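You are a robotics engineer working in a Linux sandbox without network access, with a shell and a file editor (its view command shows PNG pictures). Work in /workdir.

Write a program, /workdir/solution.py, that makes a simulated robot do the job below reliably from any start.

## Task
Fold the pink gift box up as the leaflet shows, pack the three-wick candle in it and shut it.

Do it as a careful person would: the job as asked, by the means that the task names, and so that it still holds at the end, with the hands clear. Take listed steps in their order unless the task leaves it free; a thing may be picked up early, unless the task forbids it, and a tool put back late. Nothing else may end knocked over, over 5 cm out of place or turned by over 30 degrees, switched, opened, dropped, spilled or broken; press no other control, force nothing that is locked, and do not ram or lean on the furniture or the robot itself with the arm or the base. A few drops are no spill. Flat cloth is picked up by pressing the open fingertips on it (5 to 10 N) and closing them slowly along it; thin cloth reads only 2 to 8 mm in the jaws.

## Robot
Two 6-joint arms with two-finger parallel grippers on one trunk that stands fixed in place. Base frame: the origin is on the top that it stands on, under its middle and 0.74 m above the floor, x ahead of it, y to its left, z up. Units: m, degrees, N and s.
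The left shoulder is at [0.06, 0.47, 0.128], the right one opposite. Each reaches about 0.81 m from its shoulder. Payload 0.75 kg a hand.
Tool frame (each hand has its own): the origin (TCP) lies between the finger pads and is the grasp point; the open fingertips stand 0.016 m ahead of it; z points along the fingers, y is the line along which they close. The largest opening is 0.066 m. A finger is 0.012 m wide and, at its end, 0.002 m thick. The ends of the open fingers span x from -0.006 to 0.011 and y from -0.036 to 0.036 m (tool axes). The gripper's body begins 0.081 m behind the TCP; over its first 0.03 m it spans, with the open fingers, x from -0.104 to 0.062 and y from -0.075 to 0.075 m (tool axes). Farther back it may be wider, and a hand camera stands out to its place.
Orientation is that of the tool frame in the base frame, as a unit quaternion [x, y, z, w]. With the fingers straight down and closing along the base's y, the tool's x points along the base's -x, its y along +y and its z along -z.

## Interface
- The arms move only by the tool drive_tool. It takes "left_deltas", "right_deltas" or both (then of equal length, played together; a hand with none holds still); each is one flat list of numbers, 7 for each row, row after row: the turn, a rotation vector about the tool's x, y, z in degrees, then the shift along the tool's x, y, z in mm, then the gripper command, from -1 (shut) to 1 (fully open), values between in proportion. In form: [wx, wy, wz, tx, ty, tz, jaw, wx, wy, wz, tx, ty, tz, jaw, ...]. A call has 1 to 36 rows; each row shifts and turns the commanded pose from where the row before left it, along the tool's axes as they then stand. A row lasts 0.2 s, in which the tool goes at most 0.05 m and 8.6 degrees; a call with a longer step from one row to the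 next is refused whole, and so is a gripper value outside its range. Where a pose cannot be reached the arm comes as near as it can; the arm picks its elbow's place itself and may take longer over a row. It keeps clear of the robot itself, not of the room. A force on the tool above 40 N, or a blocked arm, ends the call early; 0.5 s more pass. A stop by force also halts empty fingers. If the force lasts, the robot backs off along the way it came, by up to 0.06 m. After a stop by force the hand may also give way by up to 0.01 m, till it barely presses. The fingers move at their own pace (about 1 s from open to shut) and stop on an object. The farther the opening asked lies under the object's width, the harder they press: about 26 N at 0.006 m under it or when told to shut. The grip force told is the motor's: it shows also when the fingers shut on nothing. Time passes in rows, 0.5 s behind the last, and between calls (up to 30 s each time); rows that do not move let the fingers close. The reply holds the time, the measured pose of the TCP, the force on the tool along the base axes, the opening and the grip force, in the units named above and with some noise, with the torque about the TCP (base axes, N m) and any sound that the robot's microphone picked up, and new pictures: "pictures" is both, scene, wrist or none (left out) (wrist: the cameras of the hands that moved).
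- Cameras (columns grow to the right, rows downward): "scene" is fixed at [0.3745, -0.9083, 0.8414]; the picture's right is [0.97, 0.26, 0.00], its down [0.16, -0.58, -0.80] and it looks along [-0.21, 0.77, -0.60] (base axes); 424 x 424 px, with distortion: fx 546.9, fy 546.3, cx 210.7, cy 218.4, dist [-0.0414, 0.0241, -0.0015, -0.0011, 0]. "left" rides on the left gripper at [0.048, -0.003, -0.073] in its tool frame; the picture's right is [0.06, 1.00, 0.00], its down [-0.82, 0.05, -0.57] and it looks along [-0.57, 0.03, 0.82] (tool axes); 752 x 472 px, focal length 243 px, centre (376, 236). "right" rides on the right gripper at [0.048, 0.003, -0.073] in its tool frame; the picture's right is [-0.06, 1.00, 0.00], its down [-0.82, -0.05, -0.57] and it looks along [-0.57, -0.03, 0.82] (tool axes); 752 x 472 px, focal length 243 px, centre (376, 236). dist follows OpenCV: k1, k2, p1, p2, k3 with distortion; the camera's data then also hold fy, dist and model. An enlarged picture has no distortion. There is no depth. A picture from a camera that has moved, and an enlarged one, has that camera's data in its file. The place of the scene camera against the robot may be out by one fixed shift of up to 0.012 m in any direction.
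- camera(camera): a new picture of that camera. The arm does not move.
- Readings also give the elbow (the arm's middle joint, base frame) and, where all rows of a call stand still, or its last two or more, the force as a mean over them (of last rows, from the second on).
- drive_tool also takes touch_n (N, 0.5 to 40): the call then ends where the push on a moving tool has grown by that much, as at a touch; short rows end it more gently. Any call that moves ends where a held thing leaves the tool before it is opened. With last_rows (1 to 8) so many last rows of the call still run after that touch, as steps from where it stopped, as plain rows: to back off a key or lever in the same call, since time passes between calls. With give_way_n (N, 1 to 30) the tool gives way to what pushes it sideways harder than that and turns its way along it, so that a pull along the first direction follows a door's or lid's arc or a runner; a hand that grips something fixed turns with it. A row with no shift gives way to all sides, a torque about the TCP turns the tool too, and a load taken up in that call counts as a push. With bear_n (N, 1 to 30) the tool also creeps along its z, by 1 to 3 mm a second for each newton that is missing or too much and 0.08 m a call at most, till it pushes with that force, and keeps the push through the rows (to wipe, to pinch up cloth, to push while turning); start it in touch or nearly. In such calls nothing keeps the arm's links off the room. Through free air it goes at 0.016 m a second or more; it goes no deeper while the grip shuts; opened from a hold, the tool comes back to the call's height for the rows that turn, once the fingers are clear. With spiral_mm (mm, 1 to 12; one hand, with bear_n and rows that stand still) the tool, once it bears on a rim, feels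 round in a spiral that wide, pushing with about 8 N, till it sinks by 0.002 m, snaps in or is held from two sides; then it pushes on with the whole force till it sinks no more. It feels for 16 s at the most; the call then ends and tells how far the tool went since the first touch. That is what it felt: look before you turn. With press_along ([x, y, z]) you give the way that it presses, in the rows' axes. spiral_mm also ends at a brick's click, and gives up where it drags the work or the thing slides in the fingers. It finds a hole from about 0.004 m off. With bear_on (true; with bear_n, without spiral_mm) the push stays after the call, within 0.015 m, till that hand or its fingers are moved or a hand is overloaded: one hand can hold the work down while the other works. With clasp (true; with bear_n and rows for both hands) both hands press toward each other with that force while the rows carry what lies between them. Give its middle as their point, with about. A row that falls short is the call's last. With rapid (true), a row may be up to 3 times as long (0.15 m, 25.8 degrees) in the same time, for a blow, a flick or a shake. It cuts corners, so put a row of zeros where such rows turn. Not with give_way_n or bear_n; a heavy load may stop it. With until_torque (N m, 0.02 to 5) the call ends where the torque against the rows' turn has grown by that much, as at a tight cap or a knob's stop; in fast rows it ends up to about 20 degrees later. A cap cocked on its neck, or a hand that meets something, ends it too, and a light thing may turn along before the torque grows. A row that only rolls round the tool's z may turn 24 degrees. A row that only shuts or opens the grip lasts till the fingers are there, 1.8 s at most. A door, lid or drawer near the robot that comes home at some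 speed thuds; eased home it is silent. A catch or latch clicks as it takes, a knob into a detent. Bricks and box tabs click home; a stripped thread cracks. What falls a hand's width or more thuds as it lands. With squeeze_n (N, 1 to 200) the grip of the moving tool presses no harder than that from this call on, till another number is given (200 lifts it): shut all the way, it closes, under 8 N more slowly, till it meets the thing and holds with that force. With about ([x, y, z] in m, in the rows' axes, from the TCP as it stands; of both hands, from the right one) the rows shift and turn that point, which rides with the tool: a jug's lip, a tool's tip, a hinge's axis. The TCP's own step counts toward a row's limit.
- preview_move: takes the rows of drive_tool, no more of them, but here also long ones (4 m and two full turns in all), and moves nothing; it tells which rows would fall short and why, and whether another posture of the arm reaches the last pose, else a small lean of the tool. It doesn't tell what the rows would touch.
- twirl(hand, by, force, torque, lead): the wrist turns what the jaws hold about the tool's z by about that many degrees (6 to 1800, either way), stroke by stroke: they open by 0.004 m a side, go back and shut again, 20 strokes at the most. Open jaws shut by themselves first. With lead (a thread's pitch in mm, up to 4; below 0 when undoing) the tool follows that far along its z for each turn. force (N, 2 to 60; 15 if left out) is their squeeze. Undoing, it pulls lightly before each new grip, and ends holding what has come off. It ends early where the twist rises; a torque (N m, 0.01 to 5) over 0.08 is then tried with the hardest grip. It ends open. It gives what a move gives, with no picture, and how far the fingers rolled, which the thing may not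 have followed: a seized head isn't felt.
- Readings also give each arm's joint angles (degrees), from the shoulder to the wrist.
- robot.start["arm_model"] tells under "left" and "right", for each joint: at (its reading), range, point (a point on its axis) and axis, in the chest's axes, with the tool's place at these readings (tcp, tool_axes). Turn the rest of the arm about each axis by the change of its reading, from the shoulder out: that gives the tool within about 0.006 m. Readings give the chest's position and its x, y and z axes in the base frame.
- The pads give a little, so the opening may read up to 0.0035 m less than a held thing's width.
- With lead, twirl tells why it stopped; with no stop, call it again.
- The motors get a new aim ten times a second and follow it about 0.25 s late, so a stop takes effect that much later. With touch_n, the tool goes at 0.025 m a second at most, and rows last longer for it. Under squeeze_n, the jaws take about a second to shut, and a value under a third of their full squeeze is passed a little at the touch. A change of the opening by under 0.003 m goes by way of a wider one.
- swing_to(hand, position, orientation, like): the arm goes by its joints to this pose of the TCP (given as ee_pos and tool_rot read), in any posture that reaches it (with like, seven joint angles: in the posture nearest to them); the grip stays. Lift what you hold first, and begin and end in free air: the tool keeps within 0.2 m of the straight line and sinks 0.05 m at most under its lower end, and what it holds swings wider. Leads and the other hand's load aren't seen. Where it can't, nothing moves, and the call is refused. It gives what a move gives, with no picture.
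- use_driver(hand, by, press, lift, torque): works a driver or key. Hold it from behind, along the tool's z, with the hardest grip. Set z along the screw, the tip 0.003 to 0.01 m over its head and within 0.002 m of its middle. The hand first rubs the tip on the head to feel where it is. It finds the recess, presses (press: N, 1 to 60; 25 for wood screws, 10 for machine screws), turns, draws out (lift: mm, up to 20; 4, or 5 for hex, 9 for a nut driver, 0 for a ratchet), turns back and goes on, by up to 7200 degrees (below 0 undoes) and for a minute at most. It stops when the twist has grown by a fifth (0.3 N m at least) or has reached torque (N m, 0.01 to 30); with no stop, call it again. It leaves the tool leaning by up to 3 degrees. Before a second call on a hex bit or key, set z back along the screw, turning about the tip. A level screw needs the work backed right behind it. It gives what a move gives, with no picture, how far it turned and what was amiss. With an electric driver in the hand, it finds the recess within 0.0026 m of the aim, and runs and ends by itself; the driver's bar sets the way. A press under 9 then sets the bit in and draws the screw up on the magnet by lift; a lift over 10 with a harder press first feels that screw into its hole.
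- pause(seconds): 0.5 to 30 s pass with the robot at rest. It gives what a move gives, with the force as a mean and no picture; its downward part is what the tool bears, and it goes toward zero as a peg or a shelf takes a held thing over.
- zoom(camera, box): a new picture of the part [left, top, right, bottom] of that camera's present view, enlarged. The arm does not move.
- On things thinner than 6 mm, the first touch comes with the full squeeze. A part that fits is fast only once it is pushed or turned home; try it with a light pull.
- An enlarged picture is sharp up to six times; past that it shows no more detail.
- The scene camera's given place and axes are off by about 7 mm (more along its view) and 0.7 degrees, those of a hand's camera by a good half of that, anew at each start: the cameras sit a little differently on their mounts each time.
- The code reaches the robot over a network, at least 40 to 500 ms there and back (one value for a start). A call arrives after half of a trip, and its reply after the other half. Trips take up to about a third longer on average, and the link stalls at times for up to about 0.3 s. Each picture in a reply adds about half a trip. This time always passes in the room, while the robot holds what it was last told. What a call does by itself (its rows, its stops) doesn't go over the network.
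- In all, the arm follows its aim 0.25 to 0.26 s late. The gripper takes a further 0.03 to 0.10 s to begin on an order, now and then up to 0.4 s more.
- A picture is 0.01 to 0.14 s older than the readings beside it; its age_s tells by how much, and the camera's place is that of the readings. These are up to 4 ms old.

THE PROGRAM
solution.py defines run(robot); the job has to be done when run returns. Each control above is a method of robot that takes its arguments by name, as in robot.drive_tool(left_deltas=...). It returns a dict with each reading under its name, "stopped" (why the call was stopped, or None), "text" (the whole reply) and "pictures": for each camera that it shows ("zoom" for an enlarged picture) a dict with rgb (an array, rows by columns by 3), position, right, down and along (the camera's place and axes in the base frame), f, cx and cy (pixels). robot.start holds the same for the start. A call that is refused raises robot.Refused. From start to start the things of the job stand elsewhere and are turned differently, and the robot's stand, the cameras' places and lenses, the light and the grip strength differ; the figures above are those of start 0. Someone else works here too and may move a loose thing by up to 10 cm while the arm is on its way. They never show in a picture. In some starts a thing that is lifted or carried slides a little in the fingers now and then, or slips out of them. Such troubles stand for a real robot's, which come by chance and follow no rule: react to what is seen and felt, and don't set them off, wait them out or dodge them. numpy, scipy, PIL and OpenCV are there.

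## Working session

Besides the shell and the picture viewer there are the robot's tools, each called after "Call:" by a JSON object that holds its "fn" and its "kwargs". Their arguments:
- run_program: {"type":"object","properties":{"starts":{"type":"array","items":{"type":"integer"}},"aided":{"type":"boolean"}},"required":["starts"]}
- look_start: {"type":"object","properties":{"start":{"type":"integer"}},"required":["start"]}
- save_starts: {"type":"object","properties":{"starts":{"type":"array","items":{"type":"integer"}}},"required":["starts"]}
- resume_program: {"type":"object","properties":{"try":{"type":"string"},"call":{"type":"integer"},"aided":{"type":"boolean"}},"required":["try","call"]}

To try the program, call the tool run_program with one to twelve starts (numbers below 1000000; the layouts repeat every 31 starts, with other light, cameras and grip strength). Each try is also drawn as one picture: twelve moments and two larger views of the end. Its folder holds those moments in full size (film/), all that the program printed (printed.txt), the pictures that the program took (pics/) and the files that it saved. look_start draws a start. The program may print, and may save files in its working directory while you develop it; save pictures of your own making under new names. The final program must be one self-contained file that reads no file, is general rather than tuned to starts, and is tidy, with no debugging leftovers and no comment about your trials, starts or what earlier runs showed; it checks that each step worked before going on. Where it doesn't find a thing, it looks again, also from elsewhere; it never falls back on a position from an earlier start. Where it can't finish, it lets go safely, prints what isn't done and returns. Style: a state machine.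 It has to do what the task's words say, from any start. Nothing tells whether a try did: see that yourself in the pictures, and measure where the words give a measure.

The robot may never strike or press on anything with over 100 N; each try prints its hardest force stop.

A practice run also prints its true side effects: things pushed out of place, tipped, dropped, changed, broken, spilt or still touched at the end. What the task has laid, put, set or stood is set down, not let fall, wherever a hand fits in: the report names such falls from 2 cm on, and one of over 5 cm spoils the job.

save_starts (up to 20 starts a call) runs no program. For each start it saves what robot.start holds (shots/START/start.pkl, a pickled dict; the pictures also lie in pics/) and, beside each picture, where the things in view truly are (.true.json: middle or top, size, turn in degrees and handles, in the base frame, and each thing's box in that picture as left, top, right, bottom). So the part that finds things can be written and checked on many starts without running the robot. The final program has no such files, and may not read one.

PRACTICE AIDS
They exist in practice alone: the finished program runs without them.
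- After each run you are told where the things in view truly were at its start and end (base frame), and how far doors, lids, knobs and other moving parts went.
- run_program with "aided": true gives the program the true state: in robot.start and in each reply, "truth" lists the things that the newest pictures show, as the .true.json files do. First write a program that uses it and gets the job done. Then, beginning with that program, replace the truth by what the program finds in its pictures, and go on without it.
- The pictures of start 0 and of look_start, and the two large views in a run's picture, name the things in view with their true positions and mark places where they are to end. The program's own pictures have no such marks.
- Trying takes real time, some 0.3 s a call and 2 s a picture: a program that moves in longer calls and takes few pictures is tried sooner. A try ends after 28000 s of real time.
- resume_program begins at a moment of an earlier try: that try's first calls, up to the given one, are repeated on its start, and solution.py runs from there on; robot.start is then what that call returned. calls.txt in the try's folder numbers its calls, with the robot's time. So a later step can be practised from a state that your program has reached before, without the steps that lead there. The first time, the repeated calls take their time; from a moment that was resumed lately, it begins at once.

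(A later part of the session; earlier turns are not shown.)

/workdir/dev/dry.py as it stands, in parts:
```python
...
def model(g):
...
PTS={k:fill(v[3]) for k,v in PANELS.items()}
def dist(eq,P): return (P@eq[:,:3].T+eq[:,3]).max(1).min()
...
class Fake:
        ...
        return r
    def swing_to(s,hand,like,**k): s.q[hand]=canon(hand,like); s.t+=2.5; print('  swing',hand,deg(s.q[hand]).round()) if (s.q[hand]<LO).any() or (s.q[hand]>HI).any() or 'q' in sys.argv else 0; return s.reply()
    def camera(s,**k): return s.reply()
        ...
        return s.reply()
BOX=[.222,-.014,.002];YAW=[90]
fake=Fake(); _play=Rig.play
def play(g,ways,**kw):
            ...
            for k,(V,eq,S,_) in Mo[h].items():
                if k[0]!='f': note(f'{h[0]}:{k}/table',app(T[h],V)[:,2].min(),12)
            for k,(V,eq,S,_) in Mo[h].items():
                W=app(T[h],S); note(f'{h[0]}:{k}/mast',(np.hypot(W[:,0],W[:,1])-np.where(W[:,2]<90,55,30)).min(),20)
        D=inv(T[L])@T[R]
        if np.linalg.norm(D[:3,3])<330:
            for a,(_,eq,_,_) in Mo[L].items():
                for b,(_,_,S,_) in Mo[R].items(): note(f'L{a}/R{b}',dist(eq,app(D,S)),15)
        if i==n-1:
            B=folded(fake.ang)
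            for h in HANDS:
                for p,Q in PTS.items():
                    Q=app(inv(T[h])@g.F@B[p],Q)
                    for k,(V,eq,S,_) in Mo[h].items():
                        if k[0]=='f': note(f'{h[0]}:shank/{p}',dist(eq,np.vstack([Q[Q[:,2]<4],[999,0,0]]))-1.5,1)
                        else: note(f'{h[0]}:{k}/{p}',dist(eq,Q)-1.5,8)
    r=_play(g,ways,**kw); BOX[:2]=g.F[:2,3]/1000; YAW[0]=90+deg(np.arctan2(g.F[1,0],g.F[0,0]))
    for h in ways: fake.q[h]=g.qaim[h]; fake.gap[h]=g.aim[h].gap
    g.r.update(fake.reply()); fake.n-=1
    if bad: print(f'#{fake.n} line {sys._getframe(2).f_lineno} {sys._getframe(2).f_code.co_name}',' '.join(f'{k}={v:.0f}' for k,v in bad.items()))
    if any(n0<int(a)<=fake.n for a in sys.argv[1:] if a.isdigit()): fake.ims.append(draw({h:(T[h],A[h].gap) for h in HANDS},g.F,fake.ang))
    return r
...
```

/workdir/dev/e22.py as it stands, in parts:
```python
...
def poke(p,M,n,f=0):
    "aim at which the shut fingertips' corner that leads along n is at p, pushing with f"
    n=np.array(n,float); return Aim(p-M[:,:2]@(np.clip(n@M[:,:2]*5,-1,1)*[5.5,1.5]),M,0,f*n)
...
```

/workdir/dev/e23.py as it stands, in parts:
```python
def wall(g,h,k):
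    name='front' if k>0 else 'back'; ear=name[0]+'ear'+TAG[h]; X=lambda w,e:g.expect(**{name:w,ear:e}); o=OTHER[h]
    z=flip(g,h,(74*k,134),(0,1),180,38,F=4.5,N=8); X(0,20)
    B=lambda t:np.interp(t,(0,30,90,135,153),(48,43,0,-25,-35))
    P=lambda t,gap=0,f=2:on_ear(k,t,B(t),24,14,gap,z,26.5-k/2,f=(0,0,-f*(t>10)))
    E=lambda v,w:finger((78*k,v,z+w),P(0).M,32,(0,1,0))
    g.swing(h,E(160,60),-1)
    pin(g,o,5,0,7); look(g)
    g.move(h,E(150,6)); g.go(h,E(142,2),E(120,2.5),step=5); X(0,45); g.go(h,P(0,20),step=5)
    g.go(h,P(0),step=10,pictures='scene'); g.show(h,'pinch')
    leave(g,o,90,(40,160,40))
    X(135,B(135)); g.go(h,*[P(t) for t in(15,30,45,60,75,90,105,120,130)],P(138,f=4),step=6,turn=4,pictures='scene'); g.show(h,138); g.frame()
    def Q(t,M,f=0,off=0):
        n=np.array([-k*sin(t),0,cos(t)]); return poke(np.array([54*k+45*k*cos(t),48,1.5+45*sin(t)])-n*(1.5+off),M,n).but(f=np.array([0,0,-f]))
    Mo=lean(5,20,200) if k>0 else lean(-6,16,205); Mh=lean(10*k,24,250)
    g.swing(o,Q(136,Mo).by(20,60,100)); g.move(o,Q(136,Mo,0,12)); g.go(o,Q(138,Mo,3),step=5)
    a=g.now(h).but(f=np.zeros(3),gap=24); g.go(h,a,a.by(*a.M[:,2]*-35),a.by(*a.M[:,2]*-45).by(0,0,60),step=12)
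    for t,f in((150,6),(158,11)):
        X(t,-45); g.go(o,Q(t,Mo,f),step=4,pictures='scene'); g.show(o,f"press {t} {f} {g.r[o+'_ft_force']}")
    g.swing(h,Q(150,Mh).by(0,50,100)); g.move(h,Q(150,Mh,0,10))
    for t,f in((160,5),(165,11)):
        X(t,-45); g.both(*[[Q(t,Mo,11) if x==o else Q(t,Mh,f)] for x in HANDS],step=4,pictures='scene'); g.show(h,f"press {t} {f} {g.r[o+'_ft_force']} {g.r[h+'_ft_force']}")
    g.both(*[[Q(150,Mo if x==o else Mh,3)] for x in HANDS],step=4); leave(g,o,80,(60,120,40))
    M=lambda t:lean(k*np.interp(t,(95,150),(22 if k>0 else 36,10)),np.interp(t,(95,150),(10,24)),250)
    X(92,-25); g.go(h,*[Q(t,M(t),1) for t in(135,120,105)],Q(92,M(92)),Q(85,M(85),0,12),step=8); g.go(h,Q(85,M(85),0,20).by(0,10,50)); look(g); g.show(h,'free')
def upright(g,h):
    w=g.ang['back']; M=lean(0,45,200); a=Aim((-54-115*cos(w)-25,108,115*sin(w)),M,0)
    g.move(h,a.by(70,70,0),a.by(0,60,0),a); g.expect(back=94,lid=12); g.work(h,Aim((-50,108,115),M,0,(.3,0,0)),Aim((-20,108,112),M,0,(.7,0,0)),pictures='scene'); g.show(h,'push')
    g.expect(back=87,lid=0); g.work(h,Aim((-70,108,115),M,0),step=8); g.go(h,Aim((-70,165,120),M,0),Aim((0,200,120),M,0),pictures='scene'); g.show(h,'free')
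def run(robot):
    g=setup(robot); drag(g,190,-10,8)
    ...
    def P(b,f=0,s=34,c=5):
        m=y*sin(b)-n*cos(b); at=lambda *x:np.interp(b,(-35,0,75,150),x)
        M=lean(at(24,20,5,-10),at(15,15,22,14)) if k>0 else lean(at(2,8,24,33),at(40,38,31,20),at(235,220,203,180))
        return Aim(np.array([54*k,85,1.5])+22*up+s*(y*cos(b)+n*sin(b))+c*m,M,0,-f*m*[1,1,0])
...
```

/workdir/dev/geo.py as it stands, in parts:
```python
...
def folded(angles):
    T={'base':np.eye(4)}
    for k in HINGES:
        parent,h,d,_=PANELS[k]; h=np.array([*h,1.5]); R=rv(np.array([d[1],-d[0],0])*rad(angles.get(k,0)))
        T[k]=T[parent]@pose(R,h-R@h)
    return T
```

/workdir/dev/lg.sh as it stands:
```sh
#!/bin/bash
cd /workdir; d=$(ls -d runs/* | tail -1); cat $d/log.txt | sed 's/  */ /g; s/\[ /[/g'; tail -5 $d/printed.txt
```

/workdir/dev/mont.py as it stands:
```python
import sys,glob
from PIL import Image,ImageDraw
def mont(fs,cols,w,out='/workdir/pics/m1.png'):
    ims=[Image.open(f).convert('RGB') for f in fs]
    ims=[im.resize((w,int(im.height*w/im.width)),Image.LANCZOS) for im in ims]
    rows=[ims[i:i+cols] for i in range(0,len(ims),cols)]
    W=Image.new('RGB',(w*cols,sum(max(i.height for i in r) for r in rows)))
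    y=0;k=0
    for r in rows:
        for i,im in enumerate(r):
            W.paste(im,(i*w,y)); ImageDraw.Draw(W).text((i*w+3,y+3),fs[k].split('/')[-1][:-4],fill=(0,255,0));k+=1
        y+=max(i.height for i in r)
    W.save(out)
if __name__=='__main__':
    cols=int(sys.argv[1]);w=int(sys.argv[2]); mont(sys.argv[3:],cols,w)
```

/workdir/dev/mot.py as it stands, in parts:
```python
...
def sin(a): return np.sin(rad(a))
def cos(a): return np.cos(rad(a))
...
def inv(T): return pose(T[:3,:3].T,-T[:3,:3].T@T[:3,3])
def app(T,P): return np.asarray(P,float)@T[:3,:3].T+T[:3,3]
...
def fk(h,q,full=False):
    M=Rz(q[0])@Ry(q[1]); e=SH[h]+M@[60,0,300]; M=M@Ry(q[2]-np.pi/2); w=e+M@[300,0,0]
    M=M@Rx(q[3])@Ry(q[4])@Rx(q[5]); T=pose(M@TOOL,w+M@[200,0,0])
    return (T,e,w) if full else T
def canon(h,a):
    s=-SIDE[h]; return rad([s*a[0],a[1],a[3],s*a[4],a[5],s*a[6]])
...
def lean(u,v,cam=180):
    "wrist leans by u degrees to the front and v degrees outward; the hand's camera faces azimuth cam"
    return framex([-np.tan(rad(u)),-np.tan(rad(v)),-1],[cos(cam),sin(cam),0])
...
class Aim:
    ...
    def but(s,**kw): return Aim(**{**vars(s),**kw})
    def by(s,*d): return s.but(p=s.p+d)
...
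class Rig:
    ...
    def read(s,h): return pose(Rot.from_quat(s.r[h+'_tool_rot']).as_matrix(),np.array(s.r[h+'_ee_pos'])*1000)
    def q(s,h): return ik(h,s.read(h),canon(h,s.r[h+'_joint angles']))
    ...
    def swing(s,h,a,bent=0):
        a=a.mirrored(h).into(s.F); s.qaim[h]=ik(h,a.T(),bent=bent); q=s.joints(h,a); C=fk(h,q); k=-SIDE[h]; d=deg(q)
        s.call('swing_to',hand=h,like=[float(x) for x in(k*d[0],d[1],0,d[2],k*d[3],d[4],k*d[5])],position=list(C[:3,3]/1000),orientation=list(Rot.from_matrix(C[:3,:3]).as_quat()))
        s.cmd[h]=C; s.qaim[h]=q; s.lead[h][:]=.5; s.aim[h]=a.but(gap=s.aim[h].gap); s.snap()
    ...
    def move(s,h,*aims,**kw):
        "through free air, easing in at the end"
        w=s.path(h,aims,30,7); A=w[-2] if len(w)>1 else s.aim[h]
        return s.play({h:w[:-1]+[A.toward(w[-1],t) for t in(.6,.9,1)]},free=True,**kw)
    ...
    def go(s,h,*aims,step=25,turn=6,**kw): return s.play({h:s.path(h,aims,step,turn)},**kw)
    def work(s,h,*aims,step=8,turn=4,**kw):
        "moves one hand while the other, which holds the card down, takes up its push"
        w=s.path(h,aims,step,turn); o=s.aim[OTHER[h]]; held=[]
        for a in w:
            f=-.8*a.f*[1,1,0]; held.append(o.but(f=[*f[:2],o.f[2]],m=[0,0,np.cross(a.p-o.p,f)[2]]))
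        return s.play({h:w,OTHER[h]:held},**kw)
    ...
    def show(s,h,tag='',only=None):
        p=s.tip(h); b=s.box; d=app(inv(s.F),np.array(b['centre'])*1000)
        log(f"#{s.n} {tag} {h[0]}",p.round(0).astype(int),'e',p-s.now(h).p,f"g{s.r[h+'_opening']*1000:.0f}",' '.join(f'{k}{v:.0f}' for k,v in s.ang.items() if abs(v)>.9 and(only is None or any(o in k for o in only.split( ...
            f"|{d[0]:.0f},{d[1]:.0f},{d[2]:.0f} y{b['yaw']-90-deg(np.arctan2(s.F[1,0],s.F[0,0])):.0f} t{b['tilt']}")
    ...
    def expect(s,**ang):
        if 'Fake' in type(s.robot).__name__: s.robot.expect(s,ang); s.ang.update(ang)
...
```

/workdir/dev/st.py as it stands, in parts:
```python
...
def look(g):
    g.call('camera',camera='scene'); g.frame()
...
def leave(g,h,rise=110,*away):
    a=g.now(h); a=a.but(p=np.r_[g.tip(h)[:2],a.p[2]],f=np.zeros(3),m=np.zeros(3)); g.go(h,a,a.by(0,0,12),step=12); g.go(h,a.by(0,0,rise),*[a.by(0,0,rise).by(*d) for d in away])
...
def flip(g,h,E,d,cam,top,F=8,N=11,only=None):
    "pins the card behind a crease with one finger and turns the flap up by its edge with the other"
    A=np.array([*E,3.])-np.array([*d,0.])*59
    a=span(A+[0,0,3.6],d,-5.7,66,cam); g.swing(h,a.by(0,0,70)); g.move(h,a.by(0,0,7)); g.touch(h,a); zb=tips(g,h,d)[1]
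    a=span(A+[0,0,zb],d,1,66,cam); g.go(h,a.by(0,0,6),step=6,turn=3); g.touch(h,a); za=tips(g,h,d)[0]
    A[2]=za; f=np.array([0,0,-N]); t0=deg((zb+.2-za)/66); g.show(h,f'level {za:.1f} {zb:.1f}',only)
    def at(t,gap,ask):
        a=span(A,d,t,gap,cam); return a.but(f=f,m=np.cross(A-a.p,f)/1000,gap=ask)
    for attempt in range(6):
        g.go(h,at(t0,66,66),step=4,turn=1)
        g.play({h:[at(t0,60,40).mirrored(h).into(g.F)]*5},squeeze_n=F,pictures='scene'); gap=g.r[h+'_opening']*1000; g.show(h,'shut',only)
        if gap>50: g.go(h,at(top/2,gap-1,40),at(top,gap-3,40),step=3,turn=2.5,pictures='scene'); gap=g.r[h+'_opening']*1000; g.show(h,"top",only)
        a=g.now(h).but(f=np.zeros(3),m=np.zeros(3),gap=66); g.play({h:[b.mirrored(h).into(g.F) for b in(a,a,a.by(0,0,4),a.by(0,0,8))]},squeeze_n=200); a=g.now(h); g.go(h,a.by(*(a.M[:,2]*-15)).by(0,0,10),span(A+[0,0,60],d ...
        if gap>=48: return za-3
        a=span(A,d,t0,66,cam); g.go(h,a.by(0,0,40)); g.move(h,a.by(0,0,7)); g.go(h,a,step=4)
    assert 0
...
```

View /workdir/pics/m1.png

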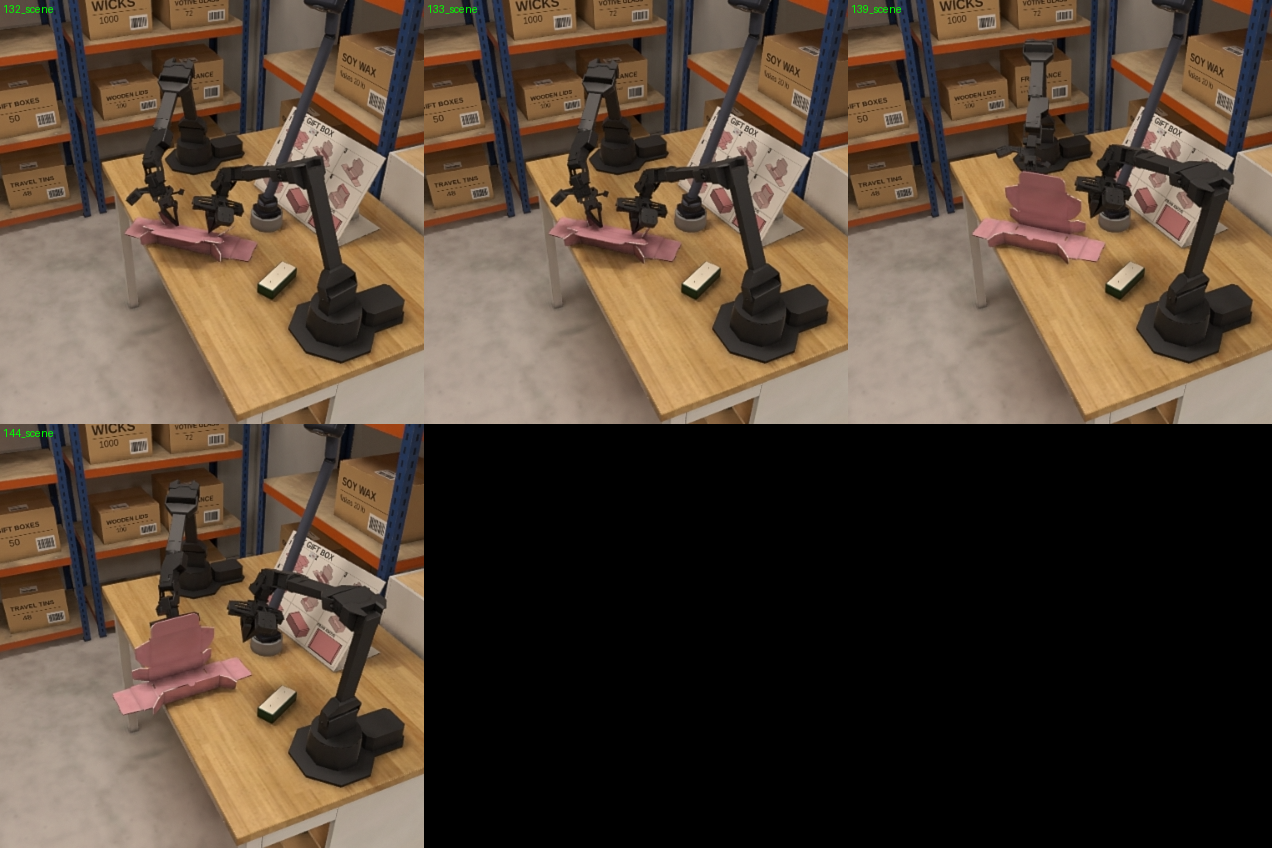

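```bash
cd /workdir/dev
python3 - <<'E'
s=open('dry.py').read()
s=s.replace("    def swing_to(s,hand,like,**k): s.q[hand]=","    def swing_to(s,hand,like,**k): sweep(hand,s.q[hand],canon(hand,like)); s.q[hand]=")
s=s.replace("BOX=[.222","""G=[None]; _init=Rig.__init__
def init(g,robot): _init(g,robot); G[0]=g
Rig.__init__=init
def against(h,T,gap,note,lim):
    g=G[0]; B=folded(fake.ang)
    for p,Q in PTS.items():
        Q=app(inv(T)@g.F@B[p],Q)
        for k,(V,eq,S,_) in model(gap).items(): note(f'{h[0]}:{k}/{p}',dist(eq,Q)-1.5,lim)
def sweep(h,a,b):
    bad={}; o=OTHER[h]; To=fk(o,fake.q[o])
    def note(k,v,lim):
        if v<lim: bad[k]=min(v,bad.get(k,1e9))
    if not hasattr(G[0],'box'): return
    for t in np.linspace(0,1,14):
        T=fk(h,a+(b-a)*t); against(h,T,fake.gap[h],note,14)
        for k,(V,eq,S,_) in model(fake.gap[h]).items():
            W=app(T,S); note(f'{h[0]}:{k}/mast',(np.hypot(W[:,0],W[:,1])-np.where(W[:,2]<90,55,30)).min(),20); note(f'{k}/table',W[:,2].min(),20)
            for j,(_,e2,_,_) in model(fake.gap[o]).items(): note(f'{k}/other {j}',dist(e2,app(inv(To),W)),20)
    if bad: print(f'#{fake.n+1} SWING line {sys._getframe(4).f_lineno} {sys._getframe(4).f_code.co_name}',' '.join(f'{k}={v:.0f}' for k,v in sorted(bad.items(),key=lambda x:x[1])[:4]))
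BOX=[.222""")
s=s.replace("        if i==n-1:\n","        if kw.get('free') and i<n-1:\n            for h in ways: against(h,T[h],A[h].gap,note,2)\n        if i==n-1:\n")
s=s.replace("for k,v in bad.items()))\n    if any","for k,v in sorted(bad.items(),key=lambda x:x[1])[:5]))\n    if any")
open('dry.py','w').write(s)
s=open('e23.py').read()
s=s.replace("    def Q(t,M,f=0,off=0):","""    if k>0:
        X(80,0); g.go(h,P(142,f=5),P(135,f=3),P(110),P(88),step=8,turn=5)
        a=P(88,30,0); g.go(h,a,a.by(*a.M[:,2]*-40),a.by(*a.M[:,2]*-45).by(0,0,60),step=12); look(g); g.show(h,'free'); return
    def Q(t,M,f=0,off=0):""")
s=s.replace("""    for t,f in((150,6),(158,11)):
        X(t,-45); g.go(o,Q(t,Mo,f),step=4,pictures='scene'); g.show(o,f"press {t} {f} {g.r[o+'_ft_force']}")
""","")
s=s.replace("g.move(h,Q(150,Mh,0,10))","g.move(h,Q(138,Mh,0,10))").replace("g.swing(h,Q(150,Mh).by(0,50,100))","g.swing(h,Q(138,Mh).by(-20,50,100))")
s=s.replace("for t,f in((160,5),(165,11)):","for t,f in((150,6),(164,11)):").replace("[Q(t,Mo,11) if x==o else Q(t,Mh,f)]","[Q(t,Mo if x==o else Mh,f)]")
s=s.replace("g.go(h,Q(85,M(85),0,20).by(0,10,50)); look(g)","a=Q(85,M(85),0,20); g.go(h,a.by(0,10,30),a.by(-10,150,50),a.by(70,170,70).but(M=lean(0,10,250))); look(g)")
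a=s.index("def upright"); b=s.index("def run")
s=s[:a]+'''def upright(g,h):
    M=lean(-10,36,240); P=lambda t,f=0,off=0:poke(np.array([-55.5-44*cos(t)-off,70,1.5+44*sin(t)]),M,(sin(t),0,cos(t)),f)
    g.move(h,P(80,off=14).by(30,95,25),P(80,off=14).by(0,85,15),P(80,off=8)); g.expect(back=93); g.work(h,P(80,1),P(95,3),step=5,pictures='scene'); g.show(h,'push')
    g.expect(back=90); g.work(h,P(88),P(85,off=10),step=6); g.go(h,P(85,off=14).by(0,95,20),Aim((0,200,110),lean(5,36,200),0),pictures='scene'); g.show(h,'free')
'''+s[b:]
s+='''
_grab=grab
def grab(g,h,to=None):
    _grab(g,h,to); assert g.r[h+'_opening']>.001 or 'Fake' in type(g.robot).__name__
def on_front(lift=0,gap=0,N=0,r=28): return Aim((54,38,1.5+r+lift),lean(0,25,270),gap,(0,0,-N))
'''
open('e23.py','w').write(s)
s=open('st.py').read()
s=s.replace("if gap>=48: return za-3","if gap>=48 or attempt>0 and max(g.ang.get('fear'+TAG[h],0)*(E[0]>0),g.ang.get('bear'+TAG[h],0)*(E[0]<0))>12: return za-3")
open('st.py','w').write(s)
E
./mk.sh mot.py geo.py c29.py st.py e19.py e20.py e21.py e22.py e23.py; ./dr.sh | cut -c1-170
```

```text
#28 line 458 wall r:lim5=6
#29 line 458 wall r:lim5=7
#30 line 458 wall r:lim5=6
#31 line 459 wall r:lim5=6
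#35 line 461 wall r:cam/table=12
#36 line 463 wall r:shank/fearR=-6 r:cam/innerR=7 r:cam/table=12
#37 line 464 wall r:cam/table=12
#41 line 325 grab r:shank/front=-6
#42 line 326 grab r:shank/front=-6
#43 line 327 grab r:shank/front=-7
#67 line 224 leave l:lim5=3
#81 line 475 wall r:jump=-16 r:rail/lid=8 r:sing=9
#82 line 475 wall r:jump=-15 r:sing=12
#86 line 325 grab r:shank/front=-6
#87 line 326 grab r:shank/front=-6
#88 line 327 grab r:shank/front=-7
#89 SWING line 483 run l:f-/wingL=-3 l:f+/wingL=-2
#90 line 494 ear r:shank/front=-7
#91 line 497 ear r:shank/front=-7
#92 line 498 ear r:shank/front=-7
#93 line 498 ear r:shank/front=-7
#94 line 495 ear l:jump=-19 r:shank/front=-7 l:rail/wingL=3
#95 line 497 ear r:shank/front=-7 l:cam/lid=5 l:cam/wingL=5
#96 line 498 ear r:shank/front=-7
#97 line 498 ear r:shank/front=-7
#102 line 325 grab l:shank/front=-6
#103 line 326 grab l:shank/front=-6
#104 line 327 grab l:shank/front=-7
#105 line 494 ear l:shank/front=-7
#106 line 497 ear l:shank/front=-7
#107 line 498 ear l:shank/front=-7
#108 line 498 ear l:shank/front=-7
#109 line 495 ear r:jump=-19 l:shank/front=-7 r:f+/bearR=-3 r:rail/wingR=3
#110 line 497 ear l:shank/front=-7 r:cam/wingR=5 r:cam/lid=5
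#111 line 498 ear l:shank/front=-7
#112 line 498 ear l:shank/front=-7
#113 line 478 upright r:jump=-27 r:rail/wingR=-10 l:shank/front=-7 r:f+/wingR=-3
#114 line 478 upright r:rail/wingR=-15 r:shank/wingR=-11 l:shank/front=-7
#115 line 479 upright r:rail/wingR=-12 l:shank/front=-7 r:shank/wingR=-6 r:rail/lid=4 r:sing=9
#116 line 479 upright r:jump=-27 l:shank/front=-7 r:sing=9
#117 line 401 raise_side l:shank/front=-7
#120 line 484 run l:shank/front=-7
#121 line 405 raise_side l:shank/front=-7
#122 line 405 raise_side l:shank/front=-7
#123 line 406 raise_side l:shank/front=-7
#124 line 410 roll_side l:shank/front=-7
#125 line 410 roll_side l:shank/front=-7
#126 line 410 roll_side l:shank/front=-7
#127 line 410 roll_side l:shank/front=-7
#128 line 412 roll_side l:shank/front=-7
#129 line 412 roll_side l:shank/front=-7
#130 line 412 roll_side l:shank/front=-7
#131 line 412 roll_side l:shank/front=-7
#132 line 412 roll_side l:shank/front=-7
#133 line 413 roll_side l:shank/front=-7
#140 line 325 grab r:shank/front=-6
#141 line 326 grab r:shank/front=-6
#142 line 327 grab r:shank/front=-7
#143 line 401 raise_side r:shank/front=-7
#146 line 487 run r:shank/front=-7
#147 line 405 raise_side r:shank/front=-7
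#148 line 405 raise_side r:shank/front=-7
#149 line 406 raise_side r:shank/front=-7
#150 line 410 roll_side r:shank/front=-7
#151 line 410 roll_side r:shank/front=-7
#152 line 410 roll_side r:shank/front=-7
#153 line 410 roll_side r:shank/front=-7
#154 line 412 roll_side r:shank/front=-7
#155 line 412 roll_side r:shank/front=-7
#156 line 412 roll_side r:shank/front=-7
#157 line 412 roll_side r:shank/front=-7
#158 line 412 roll_side r:shank/front=-7
#159 line 413 roll_side r:shank/front=-7
calls 161 time 362
```

```bash
cd /workdir/dev; python3 - <<'E'
s=open('e23.py').read()
a=s.index("def upright"); b=s.index("def run")
s=s[:a]+'''def upright(g,h):
    w=g.ang['back']; M=lean(0,45,200); a=Aim((-54-105*cos(w)-25,106,105*sin(w)),M,0)
    g.move(h,a.by(70,70,0),a.by(0,60,0),a); g.expect(back=94,lid=12); g.work(h,Aim((-55,106,105),M,0,(.3,0,0)),Aim((-25,106,103),M,0,(.7,0,0)),pictures='scene'); g.show(h,'push')
    g.expect(back=90,lid=0); g.work(h,Aim((-70,106,105),M,0),step=8); g.go(h,Aim((-70,165,115),M,0),Aim((0,200,120),M,0),pictures='scene'); g.show(h,'free')
'''+s[b:]
s=s.replace("    _grab(g,h,to);","    g.expect(front=90); _grab(g,h,to);").replace("leave(g,o,80,(60,120,40))","leave(g,o,80,(110,120,40))")
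s=s.replace("a.by(-10,150,50),a.by(70,170,70).but(M=lean(0,10,250))","a.by(-10,130,50).but(M=lean(-15,0,250)),a.by(80,170,70).but(M=lean(0,10,250))").replace("(22 if k>0 else 36,10)","(22 if k>0 else 33,10)").replace("np.interp(t,(95,150),(10,24))","np.interp(t,(95,150),(0,24))")
open('e23.py','w').write(s)
E
./mk.sh mot.py geo.py c29.py st.py e19.py e20.py e21.py e22.py e23.py; ./dr.sh | cut -c1-170 | tail -n +7
```

```text
#37 line 464 wall r:cam/table=12
#67 line 224 leave l:lim5=3
#81 line 475 wall r:jump=-14 r:rail/lid=4 r:rail/tuck=4
#82 line 475 wall r:jump=-16
#91 line 497 ear l:shank/fearL=-5 l:cam/lid=5 l:cam/wingL=5
#94 line 495 ear l:jump=-19 l:rail/wingL=3
#95 line 497 ear l:cam/lid=5 l:cam/wingL=5
#106 line 497 ear r:shank/fearR=-5 r:cam/lid=5 r:cam/wingR=5
#109 line 495 ear r:jump=-19 r:f+/bearR=-3 r:rail/wingR=3
#110 line 497 ear r:cam/wingR=5 r:cam/lid=5
#114 line 478 upright r:shank/wingR=-7 l:rail/wingL=3 l:rail/lid=3
calls 161 time 362
```

Call:
{"fn": "run_program", "kwargs": {"starts": [29], "aided": true}}

```text
start 29: the program ran to its end; ended at 408 s after 179 calls; force stops 0; side effects: none; picture: runs/062_start29/film.png
truly, at the start (base frame, m): pink gift box middle [0.222, -0.014, 0.002], turned 89.0 degrees; three-wick candle middle [0.108, 0.269, 0.017], turned 28.0 degrees; pink gift box inside top [0.218, -0.014, 0.003], turned 89.0 degrees; pink gift box left front ear middle [0.3, -0.123, 0.002], turned to -0.0 degrees (shut 90.0, open 0.0); pink gift box front wall middle [0.302, -0.014, 0.002], turned to 0.0 degrees (shut 90.0, open 0.0); pink gift box left outer wall middle [0.22, -0.129, 0.002], turned to -0.0 degrees (shut 90.0, open 0.0); pink gift box left wall top middle [0.22, -0.158, 0.002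], turned to 0.0 degrees (shut 90.0, open 0.0); pink gift box right front ear middle [0.302, 0.094, 0.002], turned to -0.0 degrees (shut 90.0, open 0.0); pink gift box left inner wall middle [0.22, -0.188, 0.002], turned to 0.0 degrees (shut 90.0, open 0.0); pink gift box left back ear middle [0.141, -0.121, 0.002], turned to 0.0 degrees (shut 90.0, open 0.0); pink gift box right outer wall middle [0.223, 0.101, 0.002], turned to -0.0 degrees (shut 90.0, open 0.0); pink gift box back wall middle [0.141, -0.013, 0.002], turned to -0.0 degrees (shut 90.0, open 0.0); pink gift box right inner wall middle [0.223, 0.161, 0.002], turned to 0.0 degrees (shut 90.0, open 0.0); pink gift box right wall top middle [0.223, 0.131, 0.002], turned to 0.0 degrees (shut 90.0, open 0.0); pink gift box right back ear middle [0.143, 0.096, 0.002], turned to 0.0 degrees (shut 90.0, open 0.0); pink gift box left lid wing middle [0.06, -0.108, 0.002], turned to 0.0 degrees (shut 90.0, open 0.0)
truly, at the end (base frame, m): pink gift box middle [0.216, 0.0, 0.002], turned 92.0 degrees; three-wick candle middle [0.108, 0.269, 0.017], turned 28.0 degrees; pink gift box inside top [0.212, -0.001, 0.003], turned 92.0 degrees; pink gift box right wall top middle [0.213, 0.085, 0.056], turned to 69.6 degrees (shut 90.0, open 0.0); pink gift box right lid wing middle [0.152, 0.094, 0.108], turned to 0.0 degrees (shut 90.0, open 0.0); pink gift box left wall top middle [0.218, -0.086, 0.055], turned to 79.7 degrees (shut 90.0, open 0.0); pink gift box left front ear middle [0.249, -0.085, 0.027], turned to 89.5 degrees (shut 90.0, open 0.0); pink gift box right inner wall middle [0.213, 0.081, 0.031], turned to 108.7 degrees (shut 90.0, open 0.0); pink gift box right outer wall middle [0.213, 0.088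, 0.028], turned to 89.8 degrees (shut 90.0, open 0.0); pink gift box left inner wall middle [0.218, -0.082, 0.03], turned to 99.4 degrees (shut 90.0, open 0.0); pink gift box right front ear middle [0.243, 0.086, 0.027], turned to 89.5 degrees (shut 90.0, open 0.0); pink gift box left outer wall middle [0.218, -0.089, 0.028], turned to 89.5 degrees (shut 90.0, open 0.0); pink gift box lid middle [0.155, -0.002, 0.107], turned to 0.8 degrees (shut 90.0, open 0.0); pink gift box front wall middle [0.27, 0.001, 0.028], turned to 90.1 degrees (shut 90.0, open 0.0); pink gift box tuck flap middle [0.151, -0.002, 0.182], turned to -0.0 degrees (shut 90.0, open 0.0); pink gift box left lid wing middle [0.163, -0.098, 0.108], turned to 15.8 degrees (shut 90.0, open 0.0)
truly, parts that move: pink gift box left front ear turns from 90 (shut) to 0 (open) degrees: -0 at the start, -26.1 to 165.5 on the way, 89.5 at the end; pink gift box front wall turns from 90 (shut) to 0 (open) degrees: 0 at the start, 0 to 138.7 on the way, 90.1 at the end; pink gift box left outer wall turns from 90 (shut) to 0 (open) degrees: -0 at the start, -0.1 to 90.5 on the way, 89.5 at the end; pink gift box left wall top turns from 90 (shut) to 0 (open) degrees: 0 at the start, 0 to 93.9 on the way, 79.7 at the end; pink gift box right front ear turns from 90 (shut) to 0 (open) degrees: -0 at the start, -2.9 to 167.2 on the way, 89.5 at the end; pink gift box left inner wall turns from 90 (shut) to 0 (open) degrees: 0 at the start, 0 to 107.3 on the way, 99.4 at the end; pink gift box left back ear turns from 90 (shut) to 0 (open) degrees: 0 at the start, -37.1 to 89.4 on the way, 89.4 at the end; pink gift box right outer wall turns from 90 (shut) to 0 (open) degrees: -0 at the start, -0.1 to 90.5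 on the way, 89.8 at the end
```

```bash
cd /workdir; dev/lg.sh | grep -vE "level|shut|pinch| top r|dragged" | cut -c1-150 | tail -62
```

```text
[199. -11.] 5.0
#22 free r [75 115 62] e [-0.1 1.7 -5.7] g66 fearR8 |-0,0,2 y-0 t0
 #28 F r [-4. -21. 16.]
#31 free r [73 118 61] e [-0.3 1. -6.1] g66 fearR20 |0,0,2 y0 t0
#44 138 r [38 97 22] e [-2.5 -0.7 1.5] g2 fearL-3 fearR-26 front139 |-1,-2,2 y2 t0
#47 free r [55 138 103] e [-0.5 1.1 -1. ] g30 fearL-1 fearR2 front74 |0,0,2 y0 t0
#52 grab r [55 38 29] e [0.5 0.4 1. ] g2 front90 |1,-1,2 y-0 t0
#65 free r [-74 112 64] e [-1.5 -0.8 -3.5] g66 fearL-1 fearR2 front74 bearR6 |0,-0,2 y0 t0
#74 free r [-74 113 64] e [0.1 -1.1 -3.2] g66 fearL-1 fearR2 front74 bearR19 |0,0,2 y0 t0
#87 138 r [-42 99 22] e [-1.6 1.5 0.5] g2 fearL-1 fearR2 front74 bearR-13 back136 |-2,-1,2 y1 t0
#94 press 150 6 [-1.9, -8.3, 12.2] [-11.8, -12.2, 15.0] r [-27 46 27] e [-7.7 2.2 -0. ] g0 fearL-1 fearR2 front74 bearL-9 bearR-10 back135 |3,-0,2 y-1
 #95 F r [-17. -19. 29.]
#95 press 164 11 [-0.2, -10.7, 23.2] [-16.8, -18.9, 29.0] r [-24 46 23] e [-11.1 2.9 5.4] g0 fearL-1 fearR2 front74 bearL-9 bearR-26 back149 |3,-0,2 y
#101 free r [-17 216 111] e [-1.1 3.3 -2.2] g0 fearL-1 fearR2 front73 bearL-16 bearR-13 back86 |0,0,2 y-0 t0
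#106 grab r [51 43 21] e [-3.3 5.5 -8. ] g2 front89 back82 |-3,-8,2 y1 t0
#109 over l [35 60 23] e [2.2 1.5 -0.5] g0 fearL167 fearR2 front89 bearL-16 bearR-13 back82 |-2,-1,2 y2 t0
#111 free l [27 129 72] e [-0.6 -1.1 -1.6] g0 fearL88 fearR2 front89 bearL-16 bearR-13 back82 |-2,-1,2 y2 t0
#113 over l [-43 54 25] e [-2.5 -0.9 -1.1] g0 fearL88 fearR2 front89 bearL151 bearR-13 back71 |-1,-2,2 y2 t0
#115 free l [-32 130 76] e [-0.8 -0.3 -0.8] g0 fearL88 fearR2 front89 bearL78 bearR-13 back71 |-1,-2,2 y2 t0
#122 grab l [54 38 28] e [-0.2 -0.4 -0.1] g2 front89 back72 |-3,2,2 y1 t0
#124 over r [34 58 26] e [1.2 0.4 1.7] g0 fearL87 fearR166 front89 bearL78 bearR-13 back72 |0,0,2 y0 t0
#126 free r [27 132 71] e [-0.7 1.8 -3. ] g0 fearL87 fearR86 front89 bearL78 bearR-13 back72 |0,1,2 y0 t0
#128 over r [-46 53 29] e [-0.5 -2. 1.7] g0 fearL87 fearR86 front90 bearL78 bearR-13 back73 |0,2,2 y-1 t0
#130 free r [-33 130 82] e [2.4 -0.4 1. ] g0 fearL87 fearR86 front89 bearL78 bearR-13 back72 |0,2,2 y-1 t0
#132 push r [-23 106 104] e [2.5 -0.4 1.5] g0 fearL87 fearR86 front93 bearL78 bearR-13 back93 wingR37 lid9 |1,3,5 y-1 t3
#134 free r [3 198 123] e [2.8 -2. 3. ] g0 fearL87 fearR86 front90 bearL78 bearR-13 back87 wingR16 lid2 |1,3,2 y-1 t0
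#136 tilted r [16 198 25] e [0.5 2.3 0.5] g50 fearR86 front75 bearR-13 back83 |-5,3,16 y0 t14
#137 under r [17 167 21] e [1. -1.1 -0.2] g50 fearR86 front74 bearR-13 back83 |-5,2,17 y0 t15
#138 down r [16 155 65] e [0.2 0.8 -1.3] g50 fearR86 front89 outerR22 topR7 innerR6 bearR-13 back82 |-5,5,2 y0 t0
#139 (86, 8, 7, 34, 1) r [5 70 106] e [-0.3 -0.7 -0.5] g40 fearR89 front88 outerR84 topR6 innerR6 bearR-13 back80 |-5,5,2 y0 t0
#140 (90, 55, 9, 36, 2) r [2 31 80] e [-0.2 -1.1 -2.6] g40 fearR90 front89 outerR90 topR49 innerR13 bearR-13 back80 |-5,5,2 y0 t0
#141 back r [13 198 67] e [2. -1.8 -0.4] g50 fearR86 front89 outerR47 topR22 innerR2 bearR-13 back81 |-5,6,2 y0 t0
#142 (86, 50, 6, 33, 1) r [4 87 72] e [1.3 0.8 -2.9] g50 fearR90 front89 outerR90 topR42 innerR7 bearR-13 back80 |0,0,2 y0 t0
#143 (90, 70, 10, 35, 2) r [5 73 57] e [2.5 0.5 -3. ] g50 fearR90 front89 outerR90 topR58 innerR26 bearR-13 back80 |0,0,2 y0 t0
#144 (90, 90, 12, 37, 2, 0, 48) r [5 72 44] e [2.6 3.3 -2.5] g48 fearR89 front89 outerR89 topR76 innerR32 bearR-13 back82 |1,-0,2 y0 t0
#145 (90, 90, 30, 39, 2, 0, 44) r [7 72 33] e [4.2 3.6 -3.4] g44 fearR89 front89 outerR87 topR87 innerR40 bearR-13 back83 |1,-0,2 y0 t0
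#146 (48, 37) r [6 73 25] e [3.1 1. -2.1] g36 fearR89 front89 outerR88 topR89 innerR51 bearR-13 back83 |1,-0,2 y0 t0
STOPPED 147 stopped in row 2 (right hand): the held thing left the tool; the commanded pose is now the measured one
#147 (64, 28) r [6 77 20] e [-0. 0. 0.] g31 fearR89 front89 outerR88 topR94 innerR58 bearR-13 back85 |1,-0,2 y0 t0
STOPPED 148 stopped in row 2 (right hand): the held thing left the tool; the commanded pose is now the measured one
#148 (76, 20) r [5 80 20] e [0. 0. 0.] g20 fearR89 front89 outerR88 topR80 innerR85 bearR-13 back86 |1,1,2 y-1 t0
#149 (90, 10) r [6 83 20] e [3. -2.7 4.5] g10 fearR90 front89 outerR90 topR70 innerR107 bearR-13 back86 |2,1,1 y-1 t0
#150 (90, 0) r [5 84 19] e [2.6 -1.9 3.2] g8 fearR90 front89 outerR90 topR78 innerR102 bearR-13 back86 |2,1,2 y-1 t0
#151 free r [5 85 108] e [2.4 -0.4 1.8] g40 fearR90 front89 outerR90 topR78 innerR101 bearR-13 back85 |2,1,2 y-1 t0
#160 grab r [54 39 25] e [0. 1.3 -3.9] g2 front90 back85 |0,-1,2 y1 t0
#162 tilted l [16 196 25] e [-0.3 0.7 0.7] g50 fearL87 front83 bearL78 back85 |0,0,15 y1 t8
#163 under l [18 168 21] e [1.8 0.1 0.7] g50 fearL87 front83 bearL78 back85 |1,-0,16 y1 t8
#164 down l [16 153 67] e [-0.5 -0.4 1.1] g50 innerL7 topL8 outerL24 fearL87 front90 bearL78 back85 |1,-3,2 y1 t0
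#165 (86, 8, 7, 34, 1) l [4 70 105] e [-0.6 -0.3 -1.2] g40 innerL5 topL6 outerL85 fearL89 front90 bearL88 back85 |1,-3,2 y1 t0
#166 (90, 55, 9, 36, 2) l [3 33 81] e [0.1 0.5 -2. ] g40 innerL13 topL47 outerL90 fearL90 front90 bearL90 back85 |1,-3,2 y1 t0
#167 back l [12 199 68] e [1.1 -0.9 0.7] g50 innerL2 topL22 outerL47 fearL88 front90 bearL80 back83 |1,-3,2 y1 t0
#168 (86, 50, 6, 33, 1) l [4 88 72] e [1.6 1.8 -2.1] g49 innerL7 topL38 outerL90 fearL90 front90 bearL90 back83 |-1,-1,2 y1 t0
#169 (90, 70, 10, 35, 2) l [4 74 58] e [1.6 2. -2.2] g49 innerL10 topL69 outerL90 fearL90 front90 bearL90 back83 |-1,-1,2 y1 t0
#170 (90, 90, 12, 37, 2, 0, 48) l [5 72 43] e [2. 2.8 -2.9] g48 innerL16 topL88 outerL90 fearL90 front90 bearL90 back84 |-1,-1,2 y1 t0
#171 (90, 90, 30, 39, 2, 0, 44) l [5 72 34] e [2.5 3.7 -2.3] g44 innerL31 topL92 outerL90 fearL90 front90 bearL90 back84 |-1,-1,2 y1 t0
#172 (48, 37) l [4 71 26] e [1.6 -1. -0.9] g37 innerL39 topL96 outerL89 fearL89 front90 bearL89 back85 |-1,-1,2 y1 t0
STOPPED 173 stopped in row 2 (left hand): the held thing left the tool; the commanded pose is now the measured one
#173 (64, 28) l [4 75 21] e [0. 0. 0.] g31 innerL52 topL98 outerL90 fearL90 front90 bearL90 back86 |-0,-1,2 y1 t0
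#174 (76, 20) l [5 77 21] e [2.1 -3.1 3.9] g21 innerL64 topL96 outerL89 fearL89 front90 bearL89 back86 |1,-2,2 y1 t0
#175 (90, 10) l [4 80 23] e [1.8 -5. 7.1] g14 innerL97 topL74 outerL89 fearL90 front90 bearL89 back86 |-0,-1,2 y0 t0
#176 (90, 0) l [5 82 23] e [2.4 -3.5 6.9] g8 innerL110 topL70 outerL90 fearL90 front90 bearL90 back86 |1,-2,2 y0 t0
#177 free l [5 83 113] e [2.2 -2. 6.8] g41 innerL109 topL70 outerL90 fearL90 front90 bearL90 back86 |1,-2,2 y1 t0
```

```bash
cd /workdir; d=runs/062_start29; ls $d/pics/*zoom.png; grep -ci -E "sound|click" $d/log.txt $d/calls.txt; python3 dev/mont.py 2 640 $d/pics/*zoom.png
```

```text
runs/062_start29/pics/169_zoom.png
runs/062_start29/pics/196_zoom.png
runs/062_start29/log.txt:0
runs/062_start29/calls.txt:0
```

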